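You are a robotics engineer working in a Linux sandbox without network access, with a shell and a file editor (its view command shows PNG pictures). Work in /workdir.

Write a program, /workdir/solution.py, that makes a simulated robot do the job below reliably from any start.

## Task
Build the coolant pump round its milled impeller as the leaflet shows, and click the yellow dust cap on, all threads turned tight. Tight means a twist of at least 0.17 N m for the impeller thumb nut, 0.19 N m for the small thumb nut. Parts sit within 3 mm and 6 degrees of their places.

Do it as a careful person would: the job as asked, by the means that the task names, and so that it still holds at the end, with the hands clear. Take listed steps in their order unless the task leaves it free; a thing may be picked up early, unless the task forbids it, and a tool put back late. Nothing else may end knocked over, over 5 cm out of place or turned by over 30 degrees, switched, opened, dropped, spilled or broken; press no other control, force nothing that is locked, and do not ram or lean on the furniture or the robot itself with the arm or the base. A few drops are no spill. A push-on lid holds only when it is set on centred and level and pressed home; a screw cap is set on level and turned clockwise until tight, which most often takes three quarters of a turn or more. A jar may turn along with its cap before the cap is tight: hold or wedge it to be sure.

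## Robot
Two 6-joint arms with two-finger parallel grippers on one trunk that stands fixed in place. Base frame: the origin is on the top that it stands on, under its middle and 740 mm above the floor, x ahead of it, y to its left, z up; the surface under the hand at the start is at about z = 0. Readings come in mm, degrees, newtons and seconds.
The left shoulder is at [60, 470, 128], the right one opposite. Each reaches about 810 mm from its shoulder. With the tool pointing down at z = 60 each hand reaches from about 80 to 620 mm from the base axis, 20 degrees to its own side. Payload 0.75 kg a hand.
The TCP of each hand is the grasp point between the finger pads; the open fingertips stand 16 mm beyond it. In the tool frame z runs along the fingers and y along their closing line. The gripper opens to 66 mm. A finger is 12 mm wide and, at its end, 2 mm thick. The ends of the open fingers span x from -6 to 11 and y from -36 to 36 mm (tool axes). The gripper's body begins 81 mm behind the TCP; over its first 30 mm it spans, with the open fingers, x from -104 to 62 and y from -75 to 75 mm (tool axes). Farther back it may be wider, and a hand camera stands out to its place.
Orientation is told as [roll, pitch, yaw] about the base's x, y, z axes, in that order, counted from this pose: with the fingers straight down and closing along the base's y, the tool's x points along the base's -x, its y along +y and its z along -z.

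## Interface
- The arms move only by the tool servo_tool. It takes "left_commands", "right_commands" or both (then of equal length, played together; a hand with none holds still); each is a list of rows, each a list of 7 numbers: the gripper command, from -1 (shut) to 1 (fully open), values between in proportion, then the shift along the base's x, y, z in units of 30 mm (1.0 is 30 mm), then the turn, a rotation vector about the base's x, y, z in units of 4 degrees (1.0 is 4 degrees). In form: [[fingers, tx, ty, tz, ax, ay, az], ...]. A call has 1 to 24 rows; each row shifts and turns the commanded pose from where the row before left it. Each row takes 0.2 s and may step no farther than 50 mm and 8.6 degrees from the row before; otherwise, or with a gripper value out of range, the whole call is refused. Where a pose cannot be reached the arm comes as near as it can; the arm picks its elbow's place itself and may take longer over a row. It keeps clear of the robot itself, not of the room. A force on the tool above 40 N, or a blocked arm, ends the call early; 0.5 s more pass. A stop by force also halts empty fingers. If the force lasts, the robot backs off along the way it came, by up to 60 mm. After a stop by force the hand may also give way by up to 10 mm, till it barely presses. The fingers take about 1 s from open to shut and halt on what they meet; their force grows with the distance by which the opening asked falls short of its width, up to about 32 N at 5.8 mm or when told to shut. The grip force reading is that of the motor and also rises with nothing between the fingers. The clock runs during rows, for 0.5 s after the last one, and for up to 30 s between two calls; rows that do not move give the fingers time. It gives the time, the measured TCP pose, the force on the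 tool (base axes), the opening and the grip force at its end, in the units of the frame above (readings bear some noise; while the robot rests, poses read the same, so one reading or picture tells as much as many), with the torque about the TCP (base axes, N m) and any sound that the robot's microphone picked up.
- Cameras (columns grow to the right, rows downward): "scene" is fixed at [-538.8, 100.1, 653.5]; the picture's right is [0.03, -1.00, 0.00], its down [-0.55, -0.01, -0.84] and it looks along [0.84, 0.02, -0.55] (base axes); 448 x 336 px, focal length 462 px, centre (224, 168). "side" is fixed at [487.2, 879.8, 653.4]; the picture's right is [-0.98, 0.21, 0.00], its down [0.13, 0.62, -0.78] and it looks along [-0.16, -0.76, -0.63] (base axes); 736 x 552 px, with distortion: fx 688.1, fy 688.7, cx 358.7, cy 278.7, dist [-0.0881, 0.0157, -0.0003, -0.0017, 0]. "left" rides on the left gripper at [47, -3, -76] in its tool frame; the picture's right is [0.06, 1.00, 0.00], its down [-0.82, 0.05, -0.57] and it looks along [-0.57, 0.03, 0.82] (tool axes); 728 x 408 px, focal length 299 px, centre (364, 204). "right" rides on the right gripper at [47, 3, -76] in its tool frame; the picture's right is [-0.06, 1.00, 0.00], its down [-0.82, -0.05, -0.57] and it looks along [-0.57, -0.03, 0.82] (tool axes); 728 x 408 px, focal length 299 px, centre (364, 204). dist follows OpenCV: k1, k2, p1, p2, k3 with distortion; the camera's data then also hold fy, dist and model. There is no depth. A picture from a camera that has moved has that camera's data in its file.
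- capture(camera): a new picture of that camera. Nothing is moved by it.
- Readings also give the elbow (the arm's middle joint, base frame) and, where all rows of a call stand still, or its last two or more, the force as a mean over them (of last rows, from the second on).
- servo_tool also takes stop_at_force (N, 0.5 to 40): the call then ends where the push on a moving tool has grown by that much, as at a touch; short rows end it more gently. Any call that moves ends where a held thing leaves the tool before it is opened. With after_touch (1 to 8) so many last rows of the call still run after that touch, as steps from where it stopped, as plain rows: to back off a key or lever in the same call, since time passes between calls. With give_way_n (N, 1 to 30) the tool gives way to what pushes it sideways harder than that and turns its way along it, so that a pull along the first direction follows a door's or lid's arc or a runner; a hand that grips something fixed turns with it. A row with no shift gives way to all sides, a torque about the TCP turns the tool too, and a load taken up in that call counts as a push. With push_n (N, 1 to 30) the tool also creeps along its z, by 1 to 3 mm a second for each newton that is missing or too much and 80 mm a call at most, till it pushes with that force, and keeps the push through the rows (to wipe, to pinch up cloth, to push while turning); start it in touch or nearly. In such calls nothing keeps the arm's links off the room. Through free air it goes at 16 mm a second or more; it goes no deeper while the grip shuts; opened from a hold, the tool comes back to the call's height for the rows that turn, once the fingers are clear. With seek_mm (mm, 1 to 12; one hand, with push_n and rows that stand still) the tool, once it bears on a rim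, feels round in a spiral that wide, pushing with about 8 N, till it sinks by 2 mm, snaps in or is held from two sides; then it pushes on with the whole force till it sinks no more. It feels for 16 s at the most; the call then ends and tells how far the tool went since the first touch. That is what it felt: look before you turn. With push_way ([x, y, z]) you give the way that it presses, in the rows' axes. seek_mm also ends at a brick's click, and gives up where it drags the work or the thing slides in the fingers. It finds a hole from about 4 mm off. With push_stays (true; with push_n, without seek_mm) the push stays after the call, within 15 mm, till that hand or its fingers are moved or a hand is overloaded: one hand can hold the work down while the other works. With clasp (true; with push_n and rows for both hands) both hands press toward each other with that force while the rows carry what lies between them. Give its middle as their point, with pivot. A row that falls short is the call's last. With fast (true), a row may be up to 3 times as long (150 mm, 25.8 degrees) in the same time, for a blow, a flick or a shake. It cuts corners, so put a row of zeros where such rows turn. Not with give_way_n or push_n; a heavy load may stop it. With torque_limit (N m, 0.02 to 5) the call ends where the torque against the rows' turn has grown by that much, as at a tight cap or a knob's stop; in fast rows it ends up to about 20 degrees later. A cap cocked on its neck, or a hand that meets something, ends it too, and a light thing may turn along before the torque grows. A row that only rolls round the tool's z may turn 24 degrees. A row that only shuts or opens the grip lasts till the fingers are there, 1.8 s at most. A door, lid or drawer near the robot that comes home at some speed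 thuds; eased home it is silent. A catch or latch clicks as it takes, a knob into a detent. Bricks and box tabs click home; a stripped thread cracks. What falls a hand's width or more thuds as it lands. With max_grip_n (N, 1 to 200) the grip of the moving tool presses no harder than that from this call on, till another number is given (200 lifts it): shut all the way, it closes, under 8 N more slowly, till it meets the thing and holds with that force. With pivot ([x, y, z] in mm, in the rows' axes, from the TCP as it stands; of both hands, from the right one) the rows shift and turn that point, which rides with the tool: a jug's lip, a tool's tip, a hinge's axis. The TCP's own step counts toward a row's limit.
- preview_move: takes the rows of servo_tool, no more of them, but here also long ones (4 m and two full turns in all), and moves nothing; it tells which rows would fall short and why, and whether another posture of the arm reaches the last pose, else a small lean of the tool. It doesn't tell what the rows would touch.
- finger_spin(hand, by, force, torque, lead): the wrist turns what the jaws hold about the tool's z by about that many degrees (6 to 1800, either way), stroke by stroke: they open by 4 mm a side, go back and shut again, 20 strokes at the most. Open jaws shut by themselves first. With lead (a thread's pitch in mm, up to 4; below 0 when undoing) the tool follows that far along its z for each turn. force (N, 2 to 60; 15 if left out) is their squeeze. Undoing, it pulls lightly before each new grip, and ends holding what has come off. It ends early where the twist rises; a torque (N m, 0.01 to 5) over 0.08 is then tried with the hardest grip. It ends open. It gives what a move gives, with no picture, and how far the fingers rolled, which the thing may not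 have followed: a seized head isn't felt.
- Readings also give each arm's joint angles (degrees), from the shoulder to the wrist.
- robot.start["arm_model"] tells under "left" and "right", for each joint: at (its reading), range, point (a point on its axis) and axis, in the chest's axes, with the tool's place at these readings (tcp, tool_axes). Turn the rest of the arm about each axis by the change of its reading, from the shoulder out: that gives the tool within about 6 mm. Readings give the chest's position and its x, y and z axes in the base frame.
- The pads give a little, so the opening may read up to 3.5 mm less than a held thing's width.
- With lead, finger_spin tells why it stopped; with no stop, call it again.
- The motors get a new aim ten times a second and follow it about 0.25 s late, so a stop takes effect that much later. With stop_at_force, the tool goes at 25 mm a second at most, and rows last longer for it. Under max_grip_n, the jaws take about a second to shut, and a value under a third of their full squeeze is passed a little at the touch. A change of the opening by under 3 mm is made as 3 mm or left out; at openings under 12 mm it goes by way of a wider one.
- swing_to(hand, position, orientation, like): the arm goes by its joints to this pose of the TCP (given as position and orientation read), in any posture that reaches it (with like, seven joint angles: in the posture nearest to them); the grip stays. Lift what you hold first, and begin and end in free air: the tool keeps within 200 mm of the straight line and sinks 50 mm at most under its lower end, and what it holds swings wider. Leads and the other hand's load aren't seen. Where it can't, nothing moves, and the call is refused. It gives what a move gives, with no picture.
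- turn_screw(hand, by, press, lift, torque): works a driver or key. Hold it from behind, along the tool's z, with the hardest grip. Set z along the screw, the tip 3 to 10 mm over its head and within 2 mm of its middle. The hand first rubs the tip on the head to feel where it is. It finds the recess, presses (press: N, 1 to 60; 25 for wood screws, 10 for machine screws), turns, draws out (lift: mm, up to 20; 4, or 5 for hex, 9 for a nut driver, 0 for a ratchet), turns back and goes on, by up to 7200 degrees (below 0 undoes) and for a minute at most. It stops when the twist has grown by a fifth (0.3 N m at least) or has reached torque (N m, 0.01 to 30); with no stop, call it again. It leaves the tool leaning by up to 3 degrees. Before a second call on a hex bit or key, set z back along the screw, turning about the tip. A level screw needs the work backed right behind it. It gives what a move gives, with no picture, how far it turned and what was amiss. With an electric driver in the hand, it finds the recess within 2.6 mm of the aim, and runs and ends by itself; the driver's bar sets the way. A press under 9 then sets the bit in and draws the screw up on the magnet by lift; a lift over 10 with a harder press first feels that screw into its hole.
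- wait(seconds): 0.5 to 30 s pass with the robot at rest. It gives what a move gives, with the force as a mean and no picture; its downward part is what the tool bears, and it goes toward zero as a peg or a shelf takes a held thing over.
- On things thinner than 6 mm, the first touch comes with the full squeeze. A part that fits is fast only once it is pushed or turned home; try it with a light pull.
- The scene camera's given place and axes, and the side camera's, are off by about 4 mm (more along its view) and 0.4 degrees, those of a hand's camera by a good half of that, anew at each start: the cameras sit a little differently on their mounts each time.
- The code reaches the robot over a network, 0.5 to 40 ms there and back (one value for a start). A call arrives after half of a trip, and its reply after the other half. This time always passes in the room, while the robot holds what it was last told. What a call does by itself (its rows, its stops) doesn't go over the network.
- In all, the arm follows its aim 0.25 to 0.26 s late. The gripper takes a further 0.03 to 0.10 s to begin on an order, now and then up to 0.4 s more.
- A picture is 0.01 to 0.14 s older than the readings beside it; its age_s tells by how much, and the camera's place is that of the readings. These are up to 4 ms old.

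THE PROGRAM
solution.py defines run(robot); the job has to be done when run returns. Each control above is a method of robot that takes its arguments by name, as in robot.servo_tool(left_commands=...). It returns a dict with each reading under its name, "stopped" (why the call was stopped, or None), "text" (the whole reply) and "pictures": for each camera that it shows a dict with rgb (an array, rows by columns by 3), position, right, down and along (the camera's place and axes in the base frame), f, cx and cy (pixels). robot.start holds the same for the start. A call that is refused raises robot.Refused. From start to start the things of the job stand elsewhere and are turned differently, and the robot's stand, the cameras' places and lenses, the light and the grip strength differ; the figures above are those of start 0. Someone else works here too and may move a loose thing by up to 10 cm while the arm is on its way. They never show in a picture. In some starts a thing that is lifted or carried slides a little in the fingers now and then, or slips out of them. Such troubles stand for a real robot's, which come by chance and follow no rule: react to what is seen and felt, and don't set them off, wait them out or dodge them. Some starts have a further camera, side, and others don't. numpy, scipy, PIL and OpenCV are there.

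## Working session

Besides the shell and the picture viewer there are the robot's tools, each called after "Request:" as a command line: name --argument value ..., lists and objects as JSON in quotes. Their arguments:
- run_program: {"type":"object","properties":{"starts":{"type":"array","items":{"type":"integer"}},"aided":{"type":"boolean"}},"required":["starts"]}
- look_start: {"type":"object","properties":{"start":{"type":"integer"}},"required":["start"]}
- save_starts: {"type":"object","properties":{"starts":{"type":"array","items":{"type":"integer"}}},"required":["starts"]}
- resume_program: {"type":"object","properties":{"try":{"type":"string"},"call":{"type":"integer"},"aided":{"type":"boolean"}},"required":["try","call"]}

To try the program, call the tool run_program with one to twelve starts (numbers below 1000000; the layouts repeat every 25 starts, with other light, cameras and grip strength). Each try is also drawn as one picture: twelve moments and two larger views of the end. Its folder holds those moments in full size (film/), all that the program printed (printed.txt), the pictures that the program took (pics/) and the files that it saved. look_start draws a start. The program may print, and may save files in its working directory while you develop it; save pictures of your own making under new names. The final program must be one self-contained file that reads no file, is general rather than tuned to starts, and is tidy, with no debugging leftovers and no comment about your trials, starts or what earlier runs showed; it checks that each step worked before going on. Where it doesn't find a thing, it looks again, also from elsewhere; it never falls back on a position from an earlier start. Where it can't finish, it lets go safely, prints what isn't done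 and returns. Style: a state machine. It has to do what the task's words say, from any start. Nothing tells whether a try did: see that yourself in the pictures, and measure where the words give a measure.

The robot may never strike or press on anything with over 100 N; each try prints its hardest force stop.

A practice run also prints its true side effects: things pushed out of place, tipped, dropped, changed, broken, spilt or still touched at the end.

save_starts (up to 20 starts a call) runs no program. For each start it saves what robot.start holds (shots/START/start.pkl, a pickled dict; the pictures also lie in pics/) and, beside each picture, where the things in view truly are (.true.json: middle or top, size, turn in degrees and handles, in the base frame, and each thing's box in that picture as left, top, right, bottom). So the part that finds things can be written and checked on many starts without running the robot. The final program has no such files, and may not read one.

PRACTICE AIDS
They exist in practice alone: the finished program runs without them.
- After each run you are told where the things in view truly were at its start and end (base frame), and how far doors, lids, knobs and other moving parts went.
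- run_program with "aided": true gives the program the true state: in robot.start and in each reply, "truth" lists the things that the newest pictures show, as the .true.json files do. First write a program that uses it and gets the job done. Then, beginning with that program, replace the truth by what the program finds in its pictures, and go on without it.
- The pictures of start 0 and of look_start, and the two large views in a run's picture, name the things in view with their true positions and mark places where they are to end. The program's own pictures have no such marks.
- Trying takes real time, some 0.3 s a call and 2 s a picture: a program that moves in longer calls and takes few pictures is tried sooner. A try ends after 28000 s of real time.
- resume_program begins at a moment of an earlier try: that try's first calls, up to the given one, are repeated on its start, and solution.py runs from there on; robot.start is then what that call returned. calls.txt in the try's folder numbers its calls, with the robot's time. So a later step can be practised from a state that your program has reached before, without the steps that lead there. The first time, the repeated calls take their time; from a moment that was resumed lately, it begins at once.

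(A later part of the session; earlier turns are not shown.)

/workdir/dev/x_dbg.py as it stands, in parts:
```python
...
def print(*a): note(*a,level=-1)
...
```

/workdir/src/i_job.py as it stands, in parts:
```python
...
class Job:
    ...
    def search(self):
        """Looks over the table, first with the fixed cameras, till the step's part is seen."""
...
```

View /workdir/tmp/spacer_50000.png

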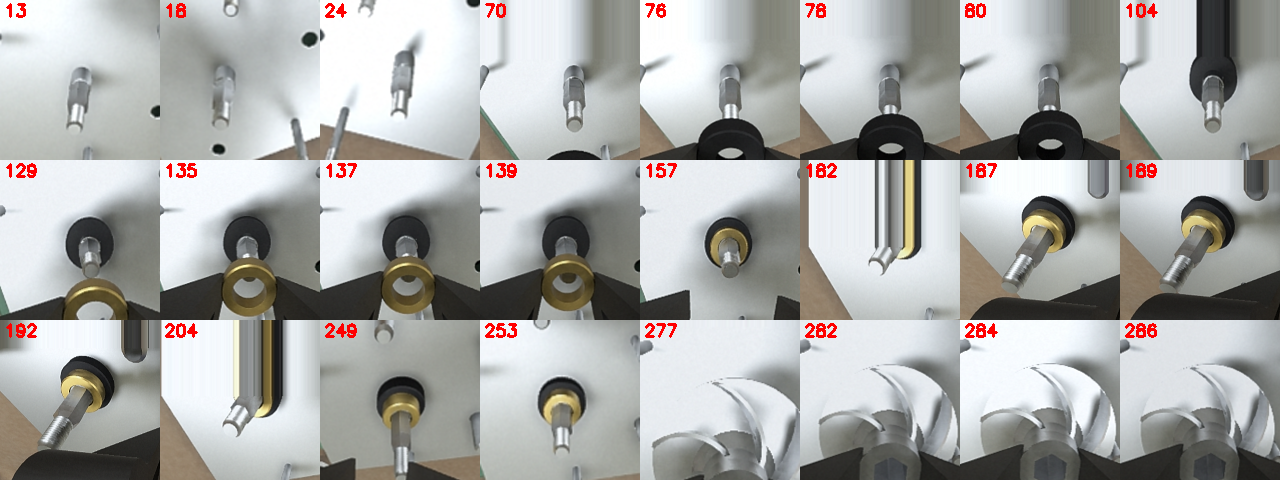

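Request:
run_program --starts '[70012,70013,70014,70015,70016,70017,70018,70019,70020,70021,70022,70024]'

```text
start 70012: the program ran to its end; ended at 1033 s after 882 calls; force stops 0; side effects: none; picture: runs/057_start70012/film.png
truly, at the start (base frame, mm): shaft seal middle [192.0, 142.0, 5.0], turned -43.0 degrees; bronze spacer middle [282.0, 366.0, 5.0], turned -131.0 degrees; milled impeller middle [364.0, 246.0, 16.0], turned 52.0 degrees; dowel pin middle [66.0, -93.0, 24.0], turned -99.0 degrees; dowel pin middle [57.0, -142.0, 24.0], turned -99.0 degrees; pump casing middle [445.0, 149.0, 20.0], turned -136.0 degrees; inlet cover middle [196.0, -224.0, 19.0], turned 138.0 degrees; impeller thumb nut middle [437.0, -40.0, 11.0], turned 180.0 degrees; dust cap middle [-41.0, -214.0, 7.0], turned 156.0 degrees; small thumb nut middle [301.0, -120.0, 8.0], turned -28.0 degrees; small thumb nut middle [101.0, 194.0, 8.0], turned 61.0 degrees; small thumb nut middle [238.0, -113.0, 8.0], turned -147.0 degrees; pump pedestal middle [276.0, 50.0, 51.0], turned -135.0 degrees; leaflet middle [547.0, -202.0, 133.0], turned -138.0 degrees; dowel holder middle [62.0, -117.0, 10.0], turned -99.0 degrees
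truly, at the end (base frame, mm): shaft seal middle [276.0, 50.0, 44.0], turned -14.0 degrees; bronze spacer middle [276.0, 50.0, 53.0], turned -167.0 degrees; milled impeller middle [275.0, 50.0, 73.0], turned 45.0 degrees; dowel pin middle [326.0, 63.0, 46.0], turned -75.0 degrees; dowel pin middle [239.0, 86.0, 46.0], turned -136.0 degrees; pump casing middle [274.0, 48.0, 60.0], turned -135.0 degrees; inlet cover middle [279.0, 61.0, 99.0], turned -15.0 degrees; impeller thumb nut middle [276.0, 50.0, 99.0], turned -87.0 degrees; dust cap middle [276.0, 49.0, 115.0], turned 111.0 degrees; small thumb nut middle [224.0, 36.0, 96.0], turned 103.0 degrees; small thumb nut middle [313.0, 12.0, 96.0], turned 117.0 degrees; small thumb nut middle [289.0, 101.0, 96.0], turned -54.0 degrees; dowel holder middle [61.0, -117.0, 10.0], turned -100.0 degrees; pump pedestal middle [276.0, 50.0, 51.0], turned -135.0 degrees; leaflet middle [547.0, -202.0, 133.0], turned -138.0 degrees
Tight: impeller thumb nut, 0.26 N m, 6.0 turns
Tight: small thumb nut, 0.33 N m, 6.2 turns
Tight: small thumb nut, 0.27 N m, 6.1 turns
Tight: small thumb nut, 0.27 N m, 6.0 turns
The cap has clicked on.
The pump is built.

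start 70013: the program ran to its end; ended at 1264 s after 943 calls; force stops 0; side effects: none; picture: runs/057_start70013/film.png
truly, at the start (base frame, mm): shaft seal middle [493.0, 287.0, 5.0], turned -128.0 degrees; bronze spacer middle [389.0, 346.0, 5.0], turned -116.0 degrees; milled impeller middle [321.0, 223.0, 16.0], turned 173.0 degrees; dowel pin middle [30.0, -149.0, 24.0], turned -151.0 degrees; dowel pin middle [-14.0, -173.0, 24.0], turned -151.0 degrees; pump casing middle [457.0, 127.0, 20.0], turned 50.0 degrees; inlet cover middle [232.0, -125.0, 19.0], turned -134.0 degrees; impeller thumb nut middle [596.0, 247.0, 11.0], turned 56.0 degrees; dust cap middle [59.0, -233.0, 7.0], turned 107.0 degrees; small thumb nut middle [184.0, -267.0, 8.0], turned -55.0 degrees; small thumb nut middle [355.0, -55.0, 8.0], turned -173.0 degrees; small thumb nut middle [101.0, 9.0, 8.0], turned -46.0 degrees; pump pedestal middle [276.0, 50.0, 51.0], turned -135.0 degrees; leaflet middle [551.0, -169.0, 133.0], turned -143.0 degrees; dowel holder middle [8.0, -161.0, 10.0], turned -151.0 degrees
truly, at the end (base frame, mm): pump casing middle [275.0, 50.0, 60.0], turned -134.0 degrees; inlet cover middle [284.0, 43.0, 99.0], turned -134.0 degrees; impeller thumb nut middle [275.0, 52.0, 99.0], turned 61.0 degrees; dust cap middle [59.0, -233.0, 7.0], turned 107.0 degrees; small thumb nut middle [288.0, 103.0, 96.0], turned 24.0 degrees; small thumb nut middle [67.0, 3.0, 13.0], turned -7.0 degrees; small thumb nut middle [314.0, 15.0, 96.0], turned 46.0 degrees; dowel holder middle [9.0, -162.0, 10.0], turned -150.0 degrees; pump pedestal middle [275.0, 52.0, 51.0], turned -134.0 degrees; leaflet middle [551.0, -169.0, 133.0], turned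 -143.0 degrees
Tight: impeller thumb nut, 0.31 N m, 6.0 turns
Tight: small thumb nut, 0.28 N m, 6.0 turns
Trouble: the small thumb nut has slipped out of the fingers
Tight: small thumb nut, 0.29 N m, 6.0 turns
Trouble: the small thumb nut has slipped out of the fingers
Trouble: the small thumb nut has slipped out of the fingers
Giving up: finding the small thumb nut has failed 6 times
Not done: small thumb nut, dust cap

start 70014: the program ran to its end; ended at 968 s after 821 calls; force stops 0; side effects: none; picture: runs/057_start70014/film.png
truly, at the start (base frame, mm): shaft seal middle [84.0, 21.0, 5.0], turned 111.0 degrees; milled impeller middle [330.0, 192.0, 16.0], turned 78.0 degrees; dowel pin middle [7.0, -196.0, 24.0], turned -100.0 degrees; dowel pin middle [-2.0, -245.0, 24.0], turned -100.0 degrees; pump casing middle [436.0, 81.0, 20.0], turned -7.0 degrees; inlet cover middle [181.0, -279.0, 19.0], turned 166.0 degrees; impeller thumb nut middle [332.0, -151.0, 11.0], turned -36.0 degrees; dust cap middle [59.0, -332.0, 7.0], turned 148.0 degrees; small thumb nut middle [236.0, 247.0, 8.0], turned 94.0 degrees; small thumb nut middle [-89.0, -153.0, 8.0], turned -49.0 degrees; small thumb nut middle [-106.0, -360.0, 8.0], turned 151.0 degrees; pump pedestal middle [205.0, -21.0, 51.0], turned -135.0 degrees; leaflet middle [573.0, -198.0, 133.0], turned -135.0 degrees
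truly, at the end (base frame, mm): shaft seal middle [205.0, -22.0, 45.0], turned 141.0 degrees; bronze spacer middle [205.0, -21.0, 53.0], turned 117.0 degrees; milled impeller middle [205.0, -22.0, 73.0], turned 104.0 degrees; dowel pin middle [255.0, -8.0, 46.0], turned -135.0 degrees; dowel pin middle [168.0, 15.0, 46.0], turned -135.0 degrees; pump casing middle [205.0, -24.0, 60.0], turned -135.0 degrees; inlet cover middle [193.0, -25.0, 99.0], turned 105.0 degrees; impeller thumb nut middle [205.0, -21.0, 99.0], turned 45.0 degrees; dust cap middle [205.0, -22.0, 116.0], turned 132.0 degrees; small thumb nut middle [219.0, 30.0, 96.0], turned 109.0 degrees; small thumb nut middle [243.0, -59.0, 96.0], turned -57.0 degrees; small thumb nut middle [154.0, -35.0, 96.0], turned 57.0 degrees; dowel holder middle [3.0, -222.0, 10.0], turned -100.0 degrees; pump pedestal middle [205.0, -21.0, 51.0], turned -135.0 degrees; leaflet middle [573.0, -198.0, 133.0], turned -135.0 degrees
Tight: impeller thumb nut, 0.26 N m, 6.0 turns
Tight: small thumb nut, 0.30 N m, 6.0 turns
Tight: small thumb nut, 0.30 N m, 6.0 turns
Tight: small thumb nut, 0.31 N m, 6.1 turns
The cap has clicked on.
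The pump is built.

start 70015: the program ran to its end; ended at 1150 s after 990 calls; force stops 0; side effects: none; picture: runs/057_start70015/film.png
truly, at the start (base frame, mm): shaft seal middle [330.0, 329.0, 5.0], turned 24.0 degrees; bronze spacer middle [35.0, 118.0, 5.0], turned -125.0 degrees; milled impeller middle [205.0, 263.0, 16.0], turned -40.0 degrees; dowel pin middle [264.0, -233.0, 24.0], turned -95.0 degrees; dowel pin middle [260.0, -283.0, 24.0], turned -95.0 degrees; pump casing middle [462.0, 273.0, 20.0], turned -17.0 degrees; inlet cover middle [155.0, -1.0, 19.0], turned -153.0 degrees; impeller thumb nut middle [134.0, 320.0, 11.0], turned -13.0 degrees; dust cap middle [333.0, -61.0, 7.0], turned -78.0 degrees; small thumb nut middle [407.0, -50.0, 8.0], turned 107.0 degrees; small thumb nut middle [115.0, 131.0, 8.0], turned -177.0 degrees; small thumb nut middle [409.0, -317.0, 8.0], turned -90.0 degrees; pump pedestal middle [310.0, 80.0, 51.0], turned -90.0 degrees; dowel holder middle [262.0, -258.0, 10.0], turned -95.0 degrees; leaflet middle [665.0, 138.0, 133.0], turned -88.0 degrees
truly, at the end (base frame, mm): shaft seal middle [310.0, 80.0, 44.0], turned 9.0 degrees; milled impeller middle [310.0, 80.0, 73.0], turned -30.0 degrees; dowel pin middle [336.0, 125.0, 46.0], turned 163.0 degrees; dowel pin middle [258.0, 80.0, 46.0], turned -76.0 degrees; pump casing middle [311.0, 79.0, 60.0], turned -90.0 degrees; inlet cover middle [322.0, 81.0, 99.0], turned -90.0 degrees; impeller thumb nut middle [310.0, 80.0, 99.0], turned 82.0 degrees; dust cap middle [309.0, 81.0, 115.0], turned -64.0 degrees; small thumb nut middle [283.0, 126.0, 96.0], turned -166.0 degrees; small thumb nut middle [363.0, 80.0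, 96.0], turned -110.0 degrees; small thumb nut middle [283.0, 34.0, 96.0], turned 4.0 degrees; dowel holder middle [262.0, -258.0, 10.0], turned -94.0 degrees; pump pedestal middle [310.0, 80.0, 51.0], turned -90.0 degrees
Tight: impeller thumb nut, 0.34 N m, 6.0 turns
Tight: small thumb nut, 0.34 N m, 6.1 turns
Tight: small thumb nut, 0.31 N m, 6.1 turns
Tight: small thumb nut, 0.31 N m, 6.1 turns
The cap has clicked on.
The pump is built.

start 70016: the program ran to its end; ended at 1087 s after 943 calls; force stops 0; side effects: none; picture: runs/057_start70016/film.png
truly, at the start (base frame, mm): shaft seal middle [194.0, 32.0, 5.0], turned -166.0 degrees; bronze spacer middle [185.0, 268.0, 5.0], turned 89.0 degrees; milled impeller middle [82.0, 170.0, 16.0], turned 0.0 degrees; pump casing middle [427.0, 337.0, 20.0], turned 101.0 degrees; inlet cover middle [247.0, -102.0, 19.0], turned 75.0 degrees; impeller thumb nut middle [514.0, 439.0, 11.0], turned -42.0 degrees; dust cap middle [381.0, -266.0, 7.0], turned 5.0 degrees; small thumb nut middle [125.0, 52.0, 8.0], turned 178.0 degrees; small thumb nut middle [483.0, 166.0, 8.0], turned 108.0 degrees; small thumb nut middle [411.0, -66.0, 8.0], turned 89.0 degrees; pump pedestal middle [310.0, 80.0, 51.0], turned -90.0 degrees; dowel holder middle [232.0, -275.0, 10.0], turned -59.0 degrees; leaflet middle [691.0, 93.0, 133.0], turned -90.0 degrees
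truly, at the end (base frame, mm): shaft seal middle [309.0, 80.0, 45.0], turned -77.0 degrees; milled impeller middle [310.0, 80.0, 73.0], turned 27.0 degrees; pump casing middle [310.0, 78.0, 60.0], turned -91.0 degrees; inlet cover middle [303.0, 90.0, 99.0], turned 30.0 degrees; impeller thumb nut middle [310.0, 80.0, 99.0], turned -53.0 degrees; dust cap middle [309.0, 79.0, 115.0], turned 36.0 degrees; small thumb nut middle [363.0, 80.0, 96.0], turned -123.0 degrees; small thumb nut middle [283.0, 34.0, 96.0], turned 122.0 degrees; small thumb nut middle [283.0, 126.0, 96.0], turned 163.0 degrees; dowel holder middle [232.0, -274.0, 10.0], turned -58.0 degrees; pump pedestal middle [310.0, 80.0, 51.0], turned -90.0 degrees
Tight: impeller thumb nut, 0.26 N m, 6.0 turns
Tight: small thumb nut, 0.28 N m, 6.0 turns
Tight: small thumb nut, 0.28 N m, 6.0 turns
Tight: small thumb nut, 0.26 N m, 6.1 turns
The cap has clicked on.
The pump is built.

start 70017: the simulator could not run this start; take another

start 70018: the program ran to its end; ended at 955 s after 813 calls; force stops 0; side effects: none; picture: runs/057_start70018/film.png
truly, at the start (base frame, mm): shaft seal middle [363.0, 42.0, 5.0], turned 71.0 degrees; bronze spacer middle [226.0, 304.0, 5.0], turned -177.0 degrees; milled impeller middle [487.0, 365.0, 16.0], turned -42.0 degrees; dowel pin middle [26.0, -88.0, 24.0], turned -128.0 degrees; dowel pin middle [-5.0, -127.0, 24.0], turned -128.0 degrees; pump casing middle [401.0, 501.0, 20.0], turned 69.0 degrees; inlet cover middle [212.0, -52.0, 19.0], turned 61.0 degrees; impeller thumb nut middle [409.0, 218.0, 11.0], turned 31.0 degrees; dust cap middle [152.0, 56.0, 7.0], turned -122.0 degrees; small thumb nut middle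 [246.0, 240.0, 8.0], turned -71.0 degrees; small thumb nut middle [-104.0, 57.0, 8.0], turned -118.0 degrees; small thumb nut middle [16.0, -183.0, 8.0], turned 167.0 degrees; leaflet middle [475.0, -148.0, 133.0], turned -139.0 degrees; pump pedestal middle [276.0, 120.0, 51.0], turned -135.0 degrees; dowel holder middle [10.0, -107.0, 10.0], turned -128.0 degrees
truly, at the end (base frame, mm): shaft seal middle [276.0, 120.0, 45.0], turned 83.0 degrees; bronze spacer middle [276.0, 120.0, 53.0], turned 165.0 degrees; milled impeller middle [276.0, 120.0, 73.0], turned -77.0 degrees; dowel pin middle [326.0, 134.0, 46.0], turned -104.0 degrees; dowel pin middle [239.0, 157.0, 46.0], turned -75.0 degrees; pump casing middle [275.0, 118.0, 60.0], turned -135.0 degrees; inlet cover middle [279.0, 131.0, 99.0], turned -15.0 degrees; impeller thumb nut middle [276.0, 120.0, 99.0], turned 64.0 degrees; dust cap middle [276.0, 120.0, 115.0], turned -77.0 degrees; small thumb nut middle [225.0, 106.0, 96.0], turned -75.0 degrees; small thumb nut middle [290.0, 171.0, 96.0], turned 44.0 degrees; small thumb nut middle [313.0, 83.0, 96.0], turned 161.0 degrees; pump pedestal middle [276.0, 120.0, 51.0], turned -135.0 degrees; leaflet middle [475.0, -148.0, 133.0], turned -139.0 degrees; dowel holder middle [10.0, -107.0, 10.0], turned -127.0 degrees
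Tight: impeller thumb nut, 0.30 N m, 6.0 turns
Tight: small thumb nut, 0.34 N m, 6.0 turns
Tight: small thumb nut, 0.33 N m, 6.1 turns
Tight: small thumb nut, 0.29 N m, 6.0 turns
The cap has clicked on.
The pump is built.

start 70019: the program ran to its end; ended at 1007 s after 866 calls; force stops 0; side effects: none; picture: runs/057_start70019/film.png
truly, at the start (base frame, mm): shaft seal middle [301.0, -84.0, 5.0], turned 119.0 degrees; bronze spacer middle [113.0, 102.0, 5.0], turned 10.0 degrees; milled impeller middle [382.0, 285.0, 16.0], turned -46.0 degrees; dowel pin middle [23.0, -163.0, 24.0], turned -114.0 degrees; dowel pin middle [2.0, -208.0, 24.0], turned -114.0 degrees; pump casing middle [459.0, 153.0, 20.0], turned -157.0 degrees; inlet cover middle [154.0, -79.0, 19.0], turned 137.0 degrees; impeller thumb nut middle [590.0, 217.0, 11.0], turned 62.0 degrees; dust cap middle [241.0, -196.0, 7.0], turned -142.0 degrees; small thumb nut middle [141.0, 239.0, 8.0], turned -159.0 degrees; small thumb nut middle [278.0, 197.0, 8.0], turned -112.0 degrees; small thumb nut middle [59.0, -101.0, 8.0], turned -129.0 degrees; pump pedestal middle [276.0, 49.0, 51.0], turned -135.0 degrees; leaflet middle [570.0, -103.0, 133.0], turned -138.0 degrees; dowel holder middle [13.0, -186.0, 10.0], turned -114.0 degrees
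truly, at the end (base frame, mm): shaft seal middle [276.0, 50.0, 44.0], turned 105.0 degrees; milled impeller middle [276.0, 50.0, 73.0], turned -75.0 degrees; pump casing middle [274.0, 48.0, 60.0], turned -135.0 degrees; inlet cover middle [263.0, 47.0, 99.0], turned 105.0 degrees; impeller thumb nut middle [276.0, 50.0, 99.0], turned 82.0 degrees; dust cap middle [275.0, 50.0, 115.0], turned -122.0 degrees; small thumb nut middle [289.0, 101.0, 96.0], turned -46.0 degrees; small thumb nut middle [224.0, 36.0, 96.0], turned -87.0 degrees; small thumb nut middle [313.0, 13.0, 96.0], turned -133.0 degrees; dowel holder middle [13.0, -185.0, 10.0], turned -115.0 degrees; pump pedestal middle [276.0, 50.0, 51.0], turned -135.0 degrees
Tight: impeller thumb nut, 0.29 N m, 6.0 turns
Tight: small thumb nut, 0.30 N m, 6.0 turns
Tight: small thumb nut, 0.33 N m, 6.0 turns
Tight: small thumb nut, 0.35 N m, 6.0 turns
The cap has clicked on.
The pump is built.

start 70020: the program ran to its end; ended at 1020 s after 849 calls; force stops 0; side effects: none; picture: runs/057_start70020/film.png
truly, at the start (base frame, mm): shaft seal middle [345.0, 263.0, 5.0], turned -22.0 degrees; bronze spacer middle [426.0, 332.0, 5.0], turned 124.0 degrees; milled impeller middle [505.0, 384.0, 16.0], turned -128.0 degrees; dowel pin middle [55.0, -98.0, 24.0], turned -114.0 degrees; dowel pin middle [35.0, -144.0, 24.0], turned -114.0 degrees; pump casing middle [522.0, 191.0, 20.0], turned 68.0 degrees; inlet cover middle [195.0, -28.0, 19.0], turned -53.0 degrees; impeller thumb nut middle [364.0, 8.0, 11.0], turned 16.0 degrees; dust cap middle [112.0, -242.0, 7.0], turned 147.0 degrees; small thumb nut middle [279.0, 273.0, 8.0], turned -18.0 degrees; small thumb nut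 middle [124.0, 179.0, 8.0], turned -115.0 degrees; small thumb nut middle [155.0, -182.0, 8.0], turned -22.0 degrees; pump pedestal middle [276.0, 120.0, 51.0], turned -135.0 degrees; leaflet middle [434.0, -174.0, 133.0], turned -146.0 degrees
truly, at the end (base frame, mm): shaft seal middle [276.0, 121.0, 44.0], turned -71.0 degrees; bronze spacer middle [276.0, 120.0, 53.0], turned 77.0 degrees; milled impeller middle [276.0, 120.0, 73.0], turned -137.0 degrees; dowel pin middle [326.0, 134.0, 46.0], turned -75.0 degrees; dowel pin middle [239.0, 157.0, 46.0], turned -90.0 degrees; pump casing middle [275.0, 119.0, 60.0], turned -135.0 degrees; inlet cover middle [278.0, 133.0, 99.0], turned -15.0 degrees; impeller thumb nut middle [276.0, 120.0, 99.0], turned 63.0 degrees; dust cap middle [275.0, 121.0, 115.0], turned -122.0 degrees; small thumb nut middle [289.0, 172.0, 96.0], turned 23.0 degrees; small thumb nut middle [224.0, 107.0, 96.0], turned -62.0 degrees; small thumb nut middle [313.0, 83.0, 96.0], turned -13.0 degrees; dowel holder middle [45.0, -120.0, 10.0], turned -113.0 degrees; pump pedestal middle [276.0, 120.0, 51.0], turned -135.0 degrees
Tight: impeller thumb nut, 0.26 N m, 6.0 turns
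Tight: small thumb nut, 0.30 N m, 6.0 turns
Tight: small thumb nut, 0.31 N m, 6.1 turns
Tight: small thumb nut, 0.33 N m, 6.0 turns
The cap has clicked on.
The pump is built.

start 70021: the program ran to its end; ended at 1038 s after 863 calls; force stops 0; side effects: none; picture: runs/057_start70021/film.png
truly, at the start (base frame, mm): shaft seal middle [124.0, 95.0, 5.0], turned 131.0 degrees; bronze spacer middle [337.0, 386.0, 5.0], turned -168.0 degrees; milled impeller middle [389.0, 191.0, 16.0], turned 135.0 degrees; dowel pin middle [83.0, -280.0, 24.0], turned -139.0 degrees; dowel pin middle [46.0, -313.0, 24.0], turned -139.0 degrees; pump casing middle [477.0, 35.0, 20.0], turned -136.0 degrees; inlet cover middle [181.0, -189.0, 19.0], turned -46.0 degrees; impeller thumb nut middle [463.0, 233.0, 11.0], turned 74.0 degrees; dust cap middle [-144.0, -142.0, 7.0], turned -178.0 degrees; small thumb nut middle [103.0, -27.0, 8.0], turned -52.0 degrees; small thumb nut middle [285.0, 161.0, 8.0], turned -107.0 degrees; small thumb nut middle [-49.0, -347.0, 8.0], turned 123.0 degrees; leaflet middle [559.0, -197.0, 133.0], turned -138.0 degrees; dowel holder middle [65.0, -297.0, 10.0], turned -139.0 degrees
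truly, at the end (base frame, mm): milled impeller middle [241.0, 14.0, 73.0], turned 163.0 degrees; pump casing middle [239.0, 12.0, 60.0], turned -135.0 degrees; inlet cover middle [243.0, 26.0, 99.0], turned -16.0 degrees; impeller thumb nut middle [240.0, 14.0, 99.0], turned 80.0 degrees; dust cap middle [240.0, 14.0, 115.0], turned 136.0 degrees; small thumb nut middle [278.0, -23.0, 96.0], turned -52.0 degrees; small thumb nut middle [254.0, 65.0, 96.0], turned -65.0 degrees; small thumb nut middle [189.0, 0.0, 96.0], turned -180.0 degrees; dowel holder middle [65.0, -299.0, 10.0], turned -140.0 degrees; pump pedestal middle [240.0, 14.0, 51.0], turned -135.0 degrees; leaflet middle [559.0, -197.0, 133.0], turned -138.0 degrees
Tight: impeller thumb nut, 0.26 N m, 6.0 turns
Trouble: the inlet cover has slipped out of the fingers
Tight: small thumb nut, 0.28 N m, 6.0 turns
Tight: small thumb nut, 0.30 N m, 6.0 turns
Tight: small thumb nut, 0.30 N m, 6.1 turns
The cap has clicked on.
The pump is built.

start 70022: the program ran to its end; ended at 997 s after 830 calls; force stops 0; side effects: none; picture: runs/057_start70022/film.png
truly, at the start (base frame, mm): shaft seal middle [527.0, 224.0, 5.0], turned 67.0 degrees; bronze spacer middle [457.0, 290.0, 5.0], turned 132.0 degrees; milled impeller middle [241.0, 311.0, 16.0], turned 175.0 degrees; dowel pin middle [92.0, -88.0, 24.0], turned -153.0 degrees; dowel pin middle [48.0, -111.0, 24.0], turned -153.0 degrees; pump casing middle [392.0, 189.0, 20.0], turned -106.0 degrees; inlet cover middle [227.0, -233.0, 19.0], turned -110.0 degrees; impeller thumb nut middle [372.0, 392.0, 11.0], turned -38.0 degrees; dust cap middle [68.0, -281.0, 7.0], turned -172.0 degrees; small thumb nut middle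 [233.0, 165.0, 8.0], turned -51.0 degrees; small thumb nut middle [290.0, -95.0, 8.0], turned -124.0 degrees; small thumb nut middle [-96.0, -89.0, 8.0], turned -93.0 degrees; pump pedestal middle [276.0, 50.0, 51.0], turned -135.0 degrees; leaflet middle [563.0, -190.0, 133.0], turned -136.0 degrees; dowel holder middle [70.0, -99.0, 10.0], turned -153.0 degrees
truly, at the end (base frame, mm): shaft seal middle [276.0, 50.0, 44.0], turned 31.0 degrees; bronze spacer middle [276.0, 50.0, 53.0], turned 88.0 degrees; milled impeller middle [276.0, 50.0, 73.0], turned 166.0 degrees; dowel pin middle [239.0, 87.0, 46.0], turned -134.0 degrees; dowel pin middle [326.0, 63.0, 46.0], turned -134.0 degrees; pump casing middle [275.0, 48.0, 60.0], turned -135.0 degrees; inlet cover middle [264.0, 47.0, 99.0], turned 105.0 degrees; impeller thumb nut middle [275.0, 50.0, 99.0], turned -47.0 degrees; dust cap middle [276.0, 50.0, 115.0], turned -80.0 degrees; small thumb nut middle [289.0, 101.0, 96.0], turned -73.0 degrees; small thumb nut middle [224.0, 36.0, 96.0], turned 9.0 degrees; small thumb nut middle [313.0, 12.0, 96.0], turned -8.0 degrees; dowel holder middle [70.0, -100.0, 10.0], turned -154.0 degrees; pump pedestal middle [275.0, 50.0, 51.0], turned -135.0 degrees; leaflet middle [563.0, -190.0, 133.0], turned -136.0 degrees
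Tight: impeller thumb nut, 0.29 N m, 6.0 turns
Tight: small thumb nut, 0.32 N m, 6.0 turns
Tight: small thumb nut, 0.37 N m, 6.0 turns
Tight: small thumb nut, 0.33 N m, 6.0 turns
The cap has clicked on.
The pump is built.

start 70024: the program ran to its end; ended at 1147 s after 936 calls; force stops 0; side effects: none; picture: runs/057_start70024/film.png
truly, at the start (base frame, mm): shaft seal middle [200.0, 88.0, 5.0], turned -42.0 degrees; bronze spacer middle [204.0, 163.0, 5.0], turned -37.0 degrees; milled impeller middle [331.0, 361.0, 16.0], turned 168.0 degrees; dowel pin middle [317.0, -244.0, 24.0], turned -77.0 degrees; dowel pin middle [328.0, -293.0, 24.0], turned -77.0 degrees; pump casing middle [526.0, 267.0, 20.0], turned -12.0 degrees; inlet cover middle [293.0, -100.0, 19.0], turned -11.0 degrees; impeller thumb nut middle [293.0, 201.0, 11.0], turned 134.0 degrees; dust cap middle [515.0, -312.0, 7.0], turned -63.0 degrees; small thumb nut middle [486.0, -149.0, 8.0], turned 36.0 degrees; small thumb nut middle [448.0, 157.0, 8.0], turned 90.0 degrees; small thumb nut middle [172.0, 236.0, 8.0], turned -20.0 degrees; pump pedestal middle [310.0, 80.0, 51.0], turned -90.0 degrees; dowel holder middle [322.0, -269.0, 10.0], turned -77.0 degrees; leaflet middle [678.0, -47.0, 133.0], turned -88.0 degrees
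truly, at the end (base frame, mm): milled impeller middle [310.0, 80.0, 73.0], turned 150.0 degrees; dowel pin middle [258.0, 80.0, 46.0], turned -45.0 degrees; pump casing middle [311.0, 78.0, 60.0], turned -90.0 degrees; inlet cover middle [304.0, 69.0, 99.0], turned 150.0 degrees; impeller thumb nut middle [310.0, 80.0, 99.0], turned -178.0 degrees; dust cap middle [310.0, 80.0, 115.0], turned -20.0 degrees; small thumb nut middle [284.0, 34.0, 96.0], turned 141.0 degrees; small thumb nut middle [284.0, 126.0, 96.0], turned 71.0 degrees; small thumb nut middle [363.0, 80.0, 96.0], turned 22.0 degrees; dowel holder middle [323.0, -268.0, 10.0], turned -78.0 degrees; pump pedestal middle [310.0, 80.0, 51.0], turned -90.0 degrees
Tight: impeller thumb nut, 0.28 N m, 6.0 turns
Trouble: the casing has slipped out of the fingers
Tight: small thumb nut, 0.34 N m, 6.0 turns
Tight: small thumb nut, 0.34 N m, 6.0 turns
Tight: small thumb nut, 0.35 N m, 6.0 turns
The cap has clicked on.
The pump is built.
```

```bash
cd /workdir && ls runs/057_start70013/pics/*.png | sed 's/.*\///' | sort -n | tail -50 | tr '\n' ' '; echo; tail -135 runs/057_start70013/calls.txt | awk '{printf "%s:%s:%s  ", $1,$2,substr($4,1,7)}'; echo; grep -n "def find" -A62 src/i_job.py
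```

```text
707_left.png 718_right.png 724_right.png 730_right.png 733_right.png 737_right.png 751_left.png 757_left.png 763_left.png 766_left.png 770_left.png 775_left.png 777_left.png 779_left.png 842_left.png 845_scene.png 846_side.png 850_left.png 855_left.png 859_scene.png 860_side.png 864_left.png 871_right.png 879_left.png 882_scene.png 883_side.png 887_left.png 891_left.png 894_scene.png 895_side.png 899_right.png 905_left.png 908_scene.png 909_side.png 913_right.png 919_left.png 924_left.png 928_left.png 933_left.png 940_left.png 948_scene.png 949_side.png 953_right.png 959_left.png 964_left.png 970_right.png 976_left.png 981_left.png 987_left.png 993_left.png 
809:1002.7:servo_t  810:1003.5:swing_t  811:1003.6:preview  812:1008.1:servo_t  813:1009.6:servo_t  814:1009.7:capture  815:1018.7:preview  816:1023.4:servo_t  817:1024.9:servo_t  818:1025.7:swing_t  819:1025.8:preview  820:1028.9:servo_t  821:1028.9:capture  822:1033.6:preview  823:1036.6:servo_t  824:1036.6:capture  825:1036.6:capture  826:1049.3:swing_t  827:1049.3:preview  828:1052.4:servo_t  829:1052.4:capture  830:1058.8:swing_t  831:1058.8:preview  832:1060.4:servo_t  833:1060.4:capture  834:1064.6:preview  835:1068.1:servo_t  836:1068.1:capture  837:1068.2:capture  838:1077.4:swing_t  839:1077.5:preview  840:1080.0:servo_t  841:1080.0:capture  842:1085.3:preview  843:1087.8:servo_t  844:1088.7:swing_t  845:1088.7:preview  846:1091.8:servo_t  847:1091.9:capture  848:1093.4:preview  849:1096.5:servo_t  850:1096.6:capture  851:1096.6:capture  852:1105.7:swing_t  853:1105.7:preview  854:1108.2:servo_t  855:1108.3:capture  856:1109.7:preview  857:1112.2:servo_t  858:1113.0:swing_t  859:1113.0:preview  860:1115.0:servo_t  861:1115.0:capture  862:1125.2:swing_t  863:1125.3:preview  864:1129.8:servo_t  865:1131.8:servo_t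  866:1131.8:capture  867:1138.7:swing_t  868:1138.7:preview  869:1140.0:servo_t  870:1140.0:capture  871:1148.4:preview  872:1149.5:servo_t  873:1150.2:servo_t  874:1151.8:servo_t  875:1151.8:capture  876:1153.2:servo_t  877:1154.5:servo_t  878:1155.5:servo_t  879:1156.2:servo_t  880:1157.3:servo_t  881:1157.3:capture  882:1163.6:servo_t  883:1164.6:servo_t  884:1165.3:swing_t  885:1166.4:servo_t  886:1167.5:preview  887:1172.1:servo_t  888:1173.6:servo_t  889:1173.6:capture  890:1173.7:capture  891:1183.3:swing_t  892:1183.3:preview  893:1185.8:servo_t  894:1185.8:capture  895:1187.2:preview  896:1189.7:servo_t  897:1190.6:swing_t  898:1190.6:preview  899:1193.1:servo_t  900:1193.1:capture  901:1195.2:swing_t  902:1195.2:preview  903:1199.7:servo_t  904:1201.1:servo_t  905:1201.1:capture  906:1202.0:preview  907:1205.7:servo_t  908:1206.5:swing_t  909:1206.5:preview  910:1207.9:servo_t  911:1207.9:capture  912:1211.2:preview  913:1212.5:servo_t  914:1213.3:swing_t  915:1213.4:preview  916:1214.7:servo_t  917:1214.7:capture  918:1225.7:swing_t  919:1225.7:preview  920:1230.3:servo_t  921:1232.0:servo_t  922:1232.0:capture  923:1237.8:preview  924:1239.2:servo_t  925:1239.9:servo_t  926:1241.5:servo_t  927:1241.5:capture  928:1242.9:servo_t  929:1244.2:servo_t  930:1245.3:servo_t  931:1246.1:servo_t  932:1247.5:servo_t  933:1247.5:capture  934:1249.0:servo_t  935:1251.0:servo_t  936:1251.9:servo_t  937:1252.7:swing_t  938:1253.8:servo_t  939:1256.8:servo_t  940:1257.9:servo_t  941:1258.1:preview  942:1262.6:servo_t  943:1263.5:servo_t  
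204:    def find_mounts(self):
205-        """A hand whose picture has not shown its fingers well looks at them again, over other parts of the table."""
206-        for arm in self.arms:
207-            while arm.view is None:
208-                self.attempt("finding the fingers", 6)
209-                self.travel(arm, self.planner.parking(arm, 15 * self.tries["finding the fingers"]))
210-                arm.find_mount(arm.look())
211-        return self.find_pedestal
212-
213:    def find_pedestal(self):
214-        self.attempt("finding the pedestal", 5)
215-        self.pedestal.T, self.room.searched[:] = None, False
216-        pictures = self.fixed_views()
217-        while all(pictures):
218-            found = [thing for picture in pictures
219-                     for thing in sightings(picture, [self.pedestal.kind], self.room.fixtures)]
220-            if found:
221-                self.pedestal.T = max(found, key=lambda thing: thing.likeness).T
222-                self.calibration.pedestal_anew(self.pedestal.T)
223-                for picture in pictures:
224-                    self.room.observe(picture)
225-                return self.calibrate
226-            self.room.observe(pictures[0])
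227-            pictures = [self.look_round([(np.array([250, 0]), 250, 1)])]
228-        return self.find_pedestal
229-
230-    def calibrate(self):
231-        """Each arm looks at the pedestal from three sides; once it knows its errors, one side will do."""
232-        for arm in [arm for arm in self.arms if not arm.calibrated] or [self.arm]:
233-            good, wanted = 0, 1 if arm.calibrated else 3
234-            for angles in self.planner.pedestal_views(arm):
235-                self.travel(arm, angles)
236-                picture = arm.look()
237-                good += self.see_pedestal(arm, picture, 15 if good else 60, least=0.4)
238-                if good == wanted:
239-                    break
240-            else:
241-                self.calibration.arm_anew(arm)
242-                return self.find_pedestal
243-            arm.calibrated = True
244-            self.room.observe(arm.mounted(picture))
245-            note("offsets", arm.hand, self.calibration.errors(arm)[0], self.calibration.state[36:])  #dbg
246-        return self.carry_on
247-
248-    def carry_on(self):
249-        """Takes up the step where it was left."""
250-        if self.arm and self.arm.load:
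251-            return self.align if self.direct else self.set_down
252-        return self.find if self.seat is None else self.check
253-
254-    def next_step(self):
255-        self.tries.clear()
256-        self.last_place, self.seat, self.turned, self.fast = None, None, 0.0, False
257-        return self.find if self.steps else self.finish
258-
259:    def find(self):
260-        """Chooses the likeliest of the parts that the step may need."""
261-        things = [thing for thing in self.room.things if thing.kind.upright is self.step.kind]
262-        if not things:
263-            return self.search
264-        near = self.arm.pose[:2, 3] if self.arm and self.last_place is not None else np.zeros(2)
265-        self.thing = max(things, key=lambda thing: thing.worth - norm(thing.T[:2, 3] - near) / 500)
266-        return self.approach
267-
268-    def search(self):
269-        """Looks over the table, first with the fixed cameras, till the step's part is seen."""
270-        self.attempt(f"finding the {self.step.kind.name}", 6)
271-        room, kind = self.room, self.step.kind
272-        room.searched[:] = False
273-        hints = [(self.pedestal.T[:3, 3], 330, 1)]
274-        hints += [(place, 120, 4) for place in (self.last_place, room.lost.get(kind)) if place is not None]
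275-        hints += [(thing.T[:3, 3], 40, 20) for thing in room.things
276-                  if thing.kind.colours == kind.colours and thing.scale < 0.7]
277-        pictures = self.fixed_views()
278-        while all(pictures):
279-            for picture in pictures:
280-                room.observe(picture)
281-            if any(thing.kind.upright is kind for thing in room.things):
282-                return self.find
283-            pictures = [self.look_round(hints)]
284-        room.mirages.clear()
285-        room.lose(kind, room.lost.get(kind))
286-        return self.search
287-
288-    def approach(self):
289-        """Hovers by the part till a picture confirms it and the best grasp lies straight ahead."""
290-        kind, hover = self.step.kind, None
291-        self.attempt(f"getting to the {kind.name}", 16)
292-        self.last_place = self.thing.T[:3, 3]
293-        for _ in range(4):
294-            plan = self.planner.plan(self.thing, self.step, self.arm if hover is not None else None)
295-            if plan is None:
296-                break
297-            arm, self.grasp, self.direct = plan
298-            note(f" plan {arm.hand} lean {np.degrees(np.arcsin(self.grasp[2, 0])):.0f} direct {self.direct}", arm.angles_for(self.thing.T @ self.grasp), self.thing.T[:3, 3], level=1 if hover is not None else 0)  #dbg
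299-            T = self.thing.T @ self.grasp
300-            if hover is not None and arm is self.arm and norm(step_between(hover, T)) < 20:
301-                if arm.reaches(arm.angles_for(np.array([T @ pose(-30 * UP), T, *lift_off(T)]))):
302-                    return self.pick
303-                self.planner.banned.append((arm, T))
304-                continue
305-            self.arm, hover, arm.opening = arm, T, arm.OPEN
306-            try:
307-                self.travel(arm, self.planner.hover(arm, self.thing, T))
308-            except NoWay:
309-                self.planner.banned.append((arm, T))
310-                return self.approach
311-            seen = [thing for thing in self.room.observe(arm.look())
312-                    if thing.kind.upright is kind and thing.likeness > thing.kind.least_share]
313-            if not seen:
314-                self.planner.banned.append((arm, T))
315-                break
316-            if self.thing not in seen and self.thing in self.room.things:
317-                self.room.dismiss(self.thing)
318-            self.thing = min(seen, key=lambda thing: norm(thing.T[:3, 3] - self.thing.T[:3, 3]))
319-        else:
320-            return self.approach
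321-        self.room.dismiss(self.thing)
```

View /workdir/runs/057_start70013/film.png

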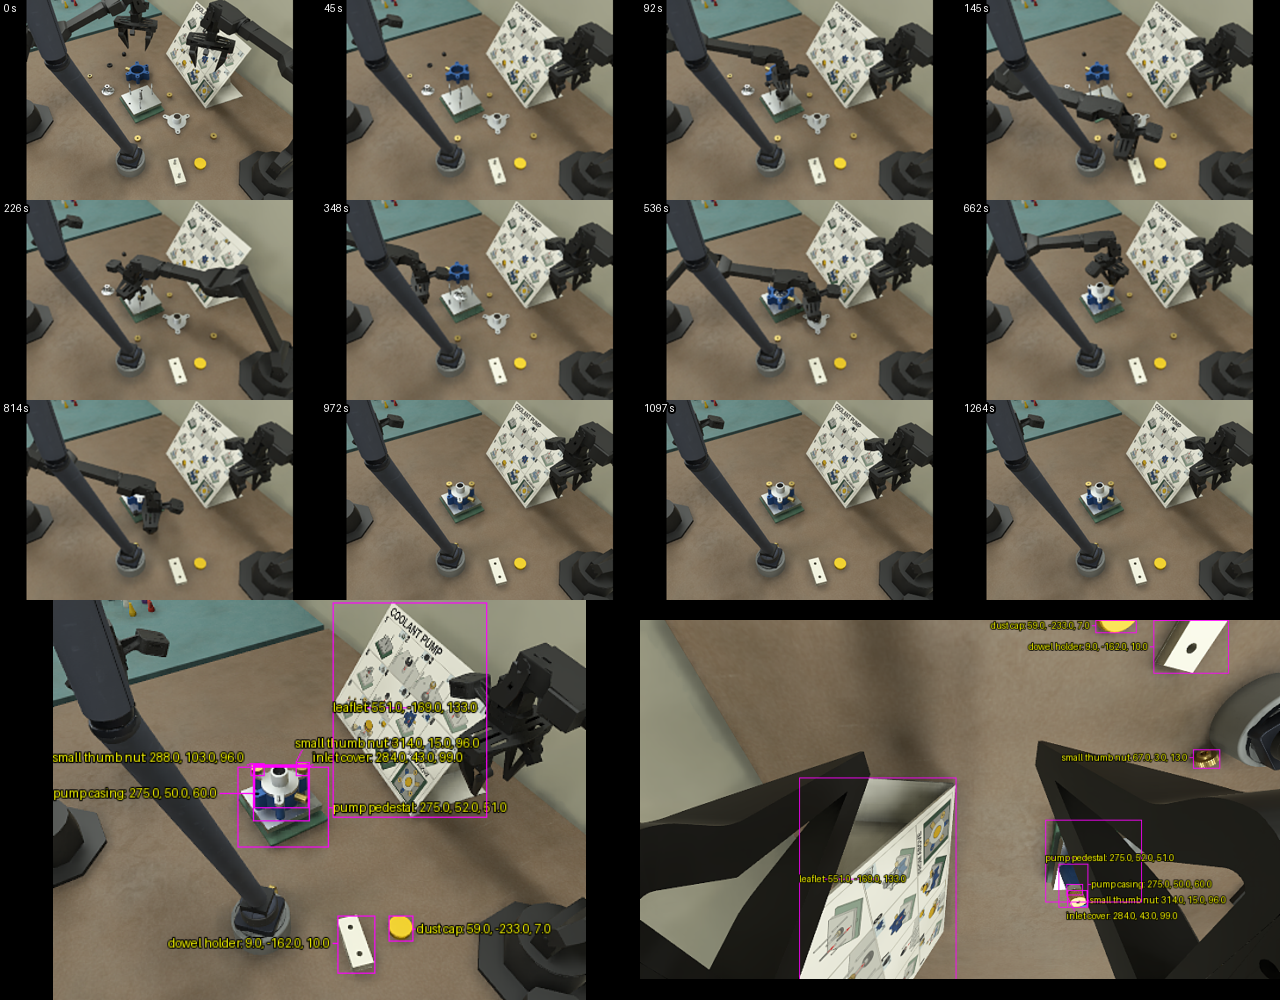

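```bash
cd /workdir && python3 - <<'E'
import glob,json,re,numpy as np,cv2
d='runs/057_start70013'
tiles=[]
for j in sorted(glob.glob(d+'/pics/*.json'),key=lambda p:int(p.split('/')[-1].split('_')[0])):
    n=int(j.split('/')[-1].split('_')[0])
    if not re.search('_(left|right)',j) or n<660: continue
    im=cv2.imread(j[:-5]+'.png'); c=json.load(open(j))
    t=cv2.resize(im,(320,180),interpolation=cv2.INTER_AREA)
    cv2.putText(t,j.split('/')[-1][:-5]+' '+str(np.round(c['position']).astype(int).tolist()),(4,14),0,0.45,(0,0,255),1); tiles.append(t)
print(len(tiles))
while len(tiles)%5: tiles.append(np.zeros_like(tiles[0]))
cv2.imwrite('tmp/f70013.png',np.vstack([np.hstack(tiles[i:i+5]) for i in range(0,len(tiles),5)]))
E
sed -n 321,440p src/i_job.py
```

```text
45
        self.room.dismiss(self.thing)
        return self.find

    def pick(self):
        arm, thing, kind = self.arm, self.thing, self.thing.kind
        self.attempt(f"gripping the {kind.name}", 10)
        tip, deep = tip_for(kind), kind.deep

        def short_of_grasp(distance):
            return thing.T @ self.grasp @ pose(-distance * UP)

        arm.opening = opening_for(kind)
        arm.glide(short_of_grasp(deep + 32))
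        arm.glide(short_of_grasp(deep + 22))
        self.sink(arm, short_of_grasp(deep + 10), tip)
        picture = arm.look()
        start = inverse(picture.camera) @ thing.T
        doubt = (5, 1, 1) if thing.perched else (1.5, 0.4, 0.4)
        spread = (2, 2, 0.5, 2, 2, 0.1) if kind is PIN else (5, 5, *doubt, 5 if kind.period else 0.1)
        fit = picture.search(kind.shape, start, spread, 6, screens=self.room.hiding(picture))
        note(f"  spot share {fit.share:.2f}", step_between(start, fit.T), level=1)  #dbg
        if fit.share < kind.least_share:
            self.planner.banned.append((arm, short_of_grasp(0)))
            return self.approach
        thing.T = picture.camera @ fit.T if kind is PIN or thing.perched else level(picture.camera @ fit.T)
        for distance in (deep + 3, deep / 2 + 1, 2.5, 0.3):
            self.sink(arm, short_of_grasp(distance), tip, 0.3)
        note("  at grasp", step_between(short_of_grasp(0), arm.pose), level=1)  #dbg
        if norm(arm.miss(short_of_grasp(0), tip)) > 3.5 or not self.take_hold():
            arm.grip(opening_for(kind))
            arm.glide(short_of_grasp(deep + 30))
            return self.approach
        for T in lift_off(arm.pose):
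            arm.glide(T, 8)
        self.see_load(arm, arm.look())
        return self.carry_on

    def set_down(self):
        """Puts the load on a free piece of the table, to take it anew from there."""
        arm = self.arm
        self.attempt(f"moving the {self.step.kind.name}", 7)
        thing, (_, place) = arm.load, self.planner.resting_place(arm, self.step, arm.held)
        if place is None:
            raise GiveUp("there is no free place on the table")
        self.seat = None
        try:
            self.travel(arm, pose(UP * 50) @ place @ inverse(arm.held))
        except NoWay:
            self.planner.banned.append((arm, place @ inverse(arm.held)))
            return self.set_down
        self.see_load(arm, arm.look())
        arm.glide(pose(UP * 22) @ place @ inverse(arm.held))
        self.lower(lambda: -UP * carry(arm.pose @ arm.held, thing.kind.rim)[:, 2].min(), 50, 6)
        T = arm.pose @ arm.held
        note("  set down at", T[:3, 3], "tilt", tilt_of(T), "lean", tilt_of(arm.pose @ pose(axes=DOWN)), arm.angles, arm.push)  #dbg
        middle = carry(T, UP * thing.kind.height / 2)
        thing.T = pose(middle * [1, 1, 0], level(T)[:3, :3] if thing.kind.period else None)
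        self.let_go(arm.width + 18)
        self.room.things.append(thing)
        self.thing = thing
        return self.approach

    def align(self):
        """Brings the load just over what guides it, watching the pedestal on the way down."""
        arm, step = self.arm, self.step
        self.attempt(f"lining up the {step.kind.name}", 10)
        costs = self.planner.seat_costs(arm, step, inverse(arm.held)[None], elbow=35)[0]
        if costs.min() > NEVER / 2 or step.pitch and abs(arm.held[2, 2]) < np.cos(np.radians(4)):
            return self.set_down
        self.seat = step.seats[costs.argmin()]
        high = max(step.entry + 40, STUD_TOP + 20 - self.seat[2, 3])
        self.travel(arm, self.planner.overview(arm, self.over_seat(high)))
        picture = arm.look()
        if not self.see_load(arm, picture):
            return self.set_down
        if not self.track_pedestal(arm, picture):
            self.direct = not self.tries["finding the pedestal"]    # if it happens again, the load may be what hides it
            return self.find_pedestal
        if norm(self.off_seat()[:2]) > 12:
            self.travel(arm, self.over_seat(high))
        arm.glide(self.over_seat(step.entry + 28))
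        arm.glide(self.over_seat(step.entry + 20))
        for height in (14, 9, 5, 2):
            self.sink(arm, self.over_seat(step.entry + height), arm.held[:3, 3])
            if height < 10:
                picture = arm.look()
                if height == 5:
                    self.see_load(arm, picture)
                if not self.see_pedestal(arm, picture, 8 * (height == 9), if_hidden=True):
                    return self.back_off
            note("  off", height, (self.off_seat() - UP * (step.entry + height)) @ rot_z(arm.angles[0]), rotvec((arm.pose @ inverse(self.over_seat(0)))[:3, :3]), level=1 if height == 2 else 2)  #dbg
        near_enough = 1.15 + 0.1 * self.tries[f"lining up the {step.kind.name}"]
        return self.insert if norm(self.off_seat()[:2]) < near_enough else self.back_off

    def back_off(self):
        self.arm.rise(self.over_seat(self.step.entry + 38)[2, 3], 6)
        return self.align

    def insert(self):
        """Lowers the load to where it rests; if it catches on a rim, the hand feels round for the way in."""
        arm, step = self.arm, self.step
        slack = min(3.2, (step.entry - step.rest) / 2 + 0.3)
        for last in (False, True):
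            self.lower(lambda: -self.off_seat() + UP * step.rest, step.entry - step.rest, step.push)
            aside = norm(self.off_seat()[:2])
            if self.off_seat()[2] < step.rest + slack and aside < 5:
                self.fast = arm.snapped
                return self.screw if step.pitch else self.press if step.kind is CAP and not self.fast else self.release
            if last or step.kind is PIN and aside > 1.8:
                return self.back_off
            arm.seek(step.push + 4)
            note("  sought", self.off_seat(), arm.reply[arm.hand + "_ft_force"], [l[:300] for l in arm.reply["text"].splitlines() if not l.startswith(("left_", "right_", "time", "chest"))])  #dbg

    def screw(self):
        """Turns a nut down, stroke by stroke and slowly toward the end, till it is tight."""
        arm, step, kind = self.arm, self.step, self.step.kind
        arm.load, thread = None, 360 * step.rest / step.pitch
        arm.ease(0.5)
        for _ in range(40):
            start, easy = arm.angles[5], thread - 60 - self.turned
```

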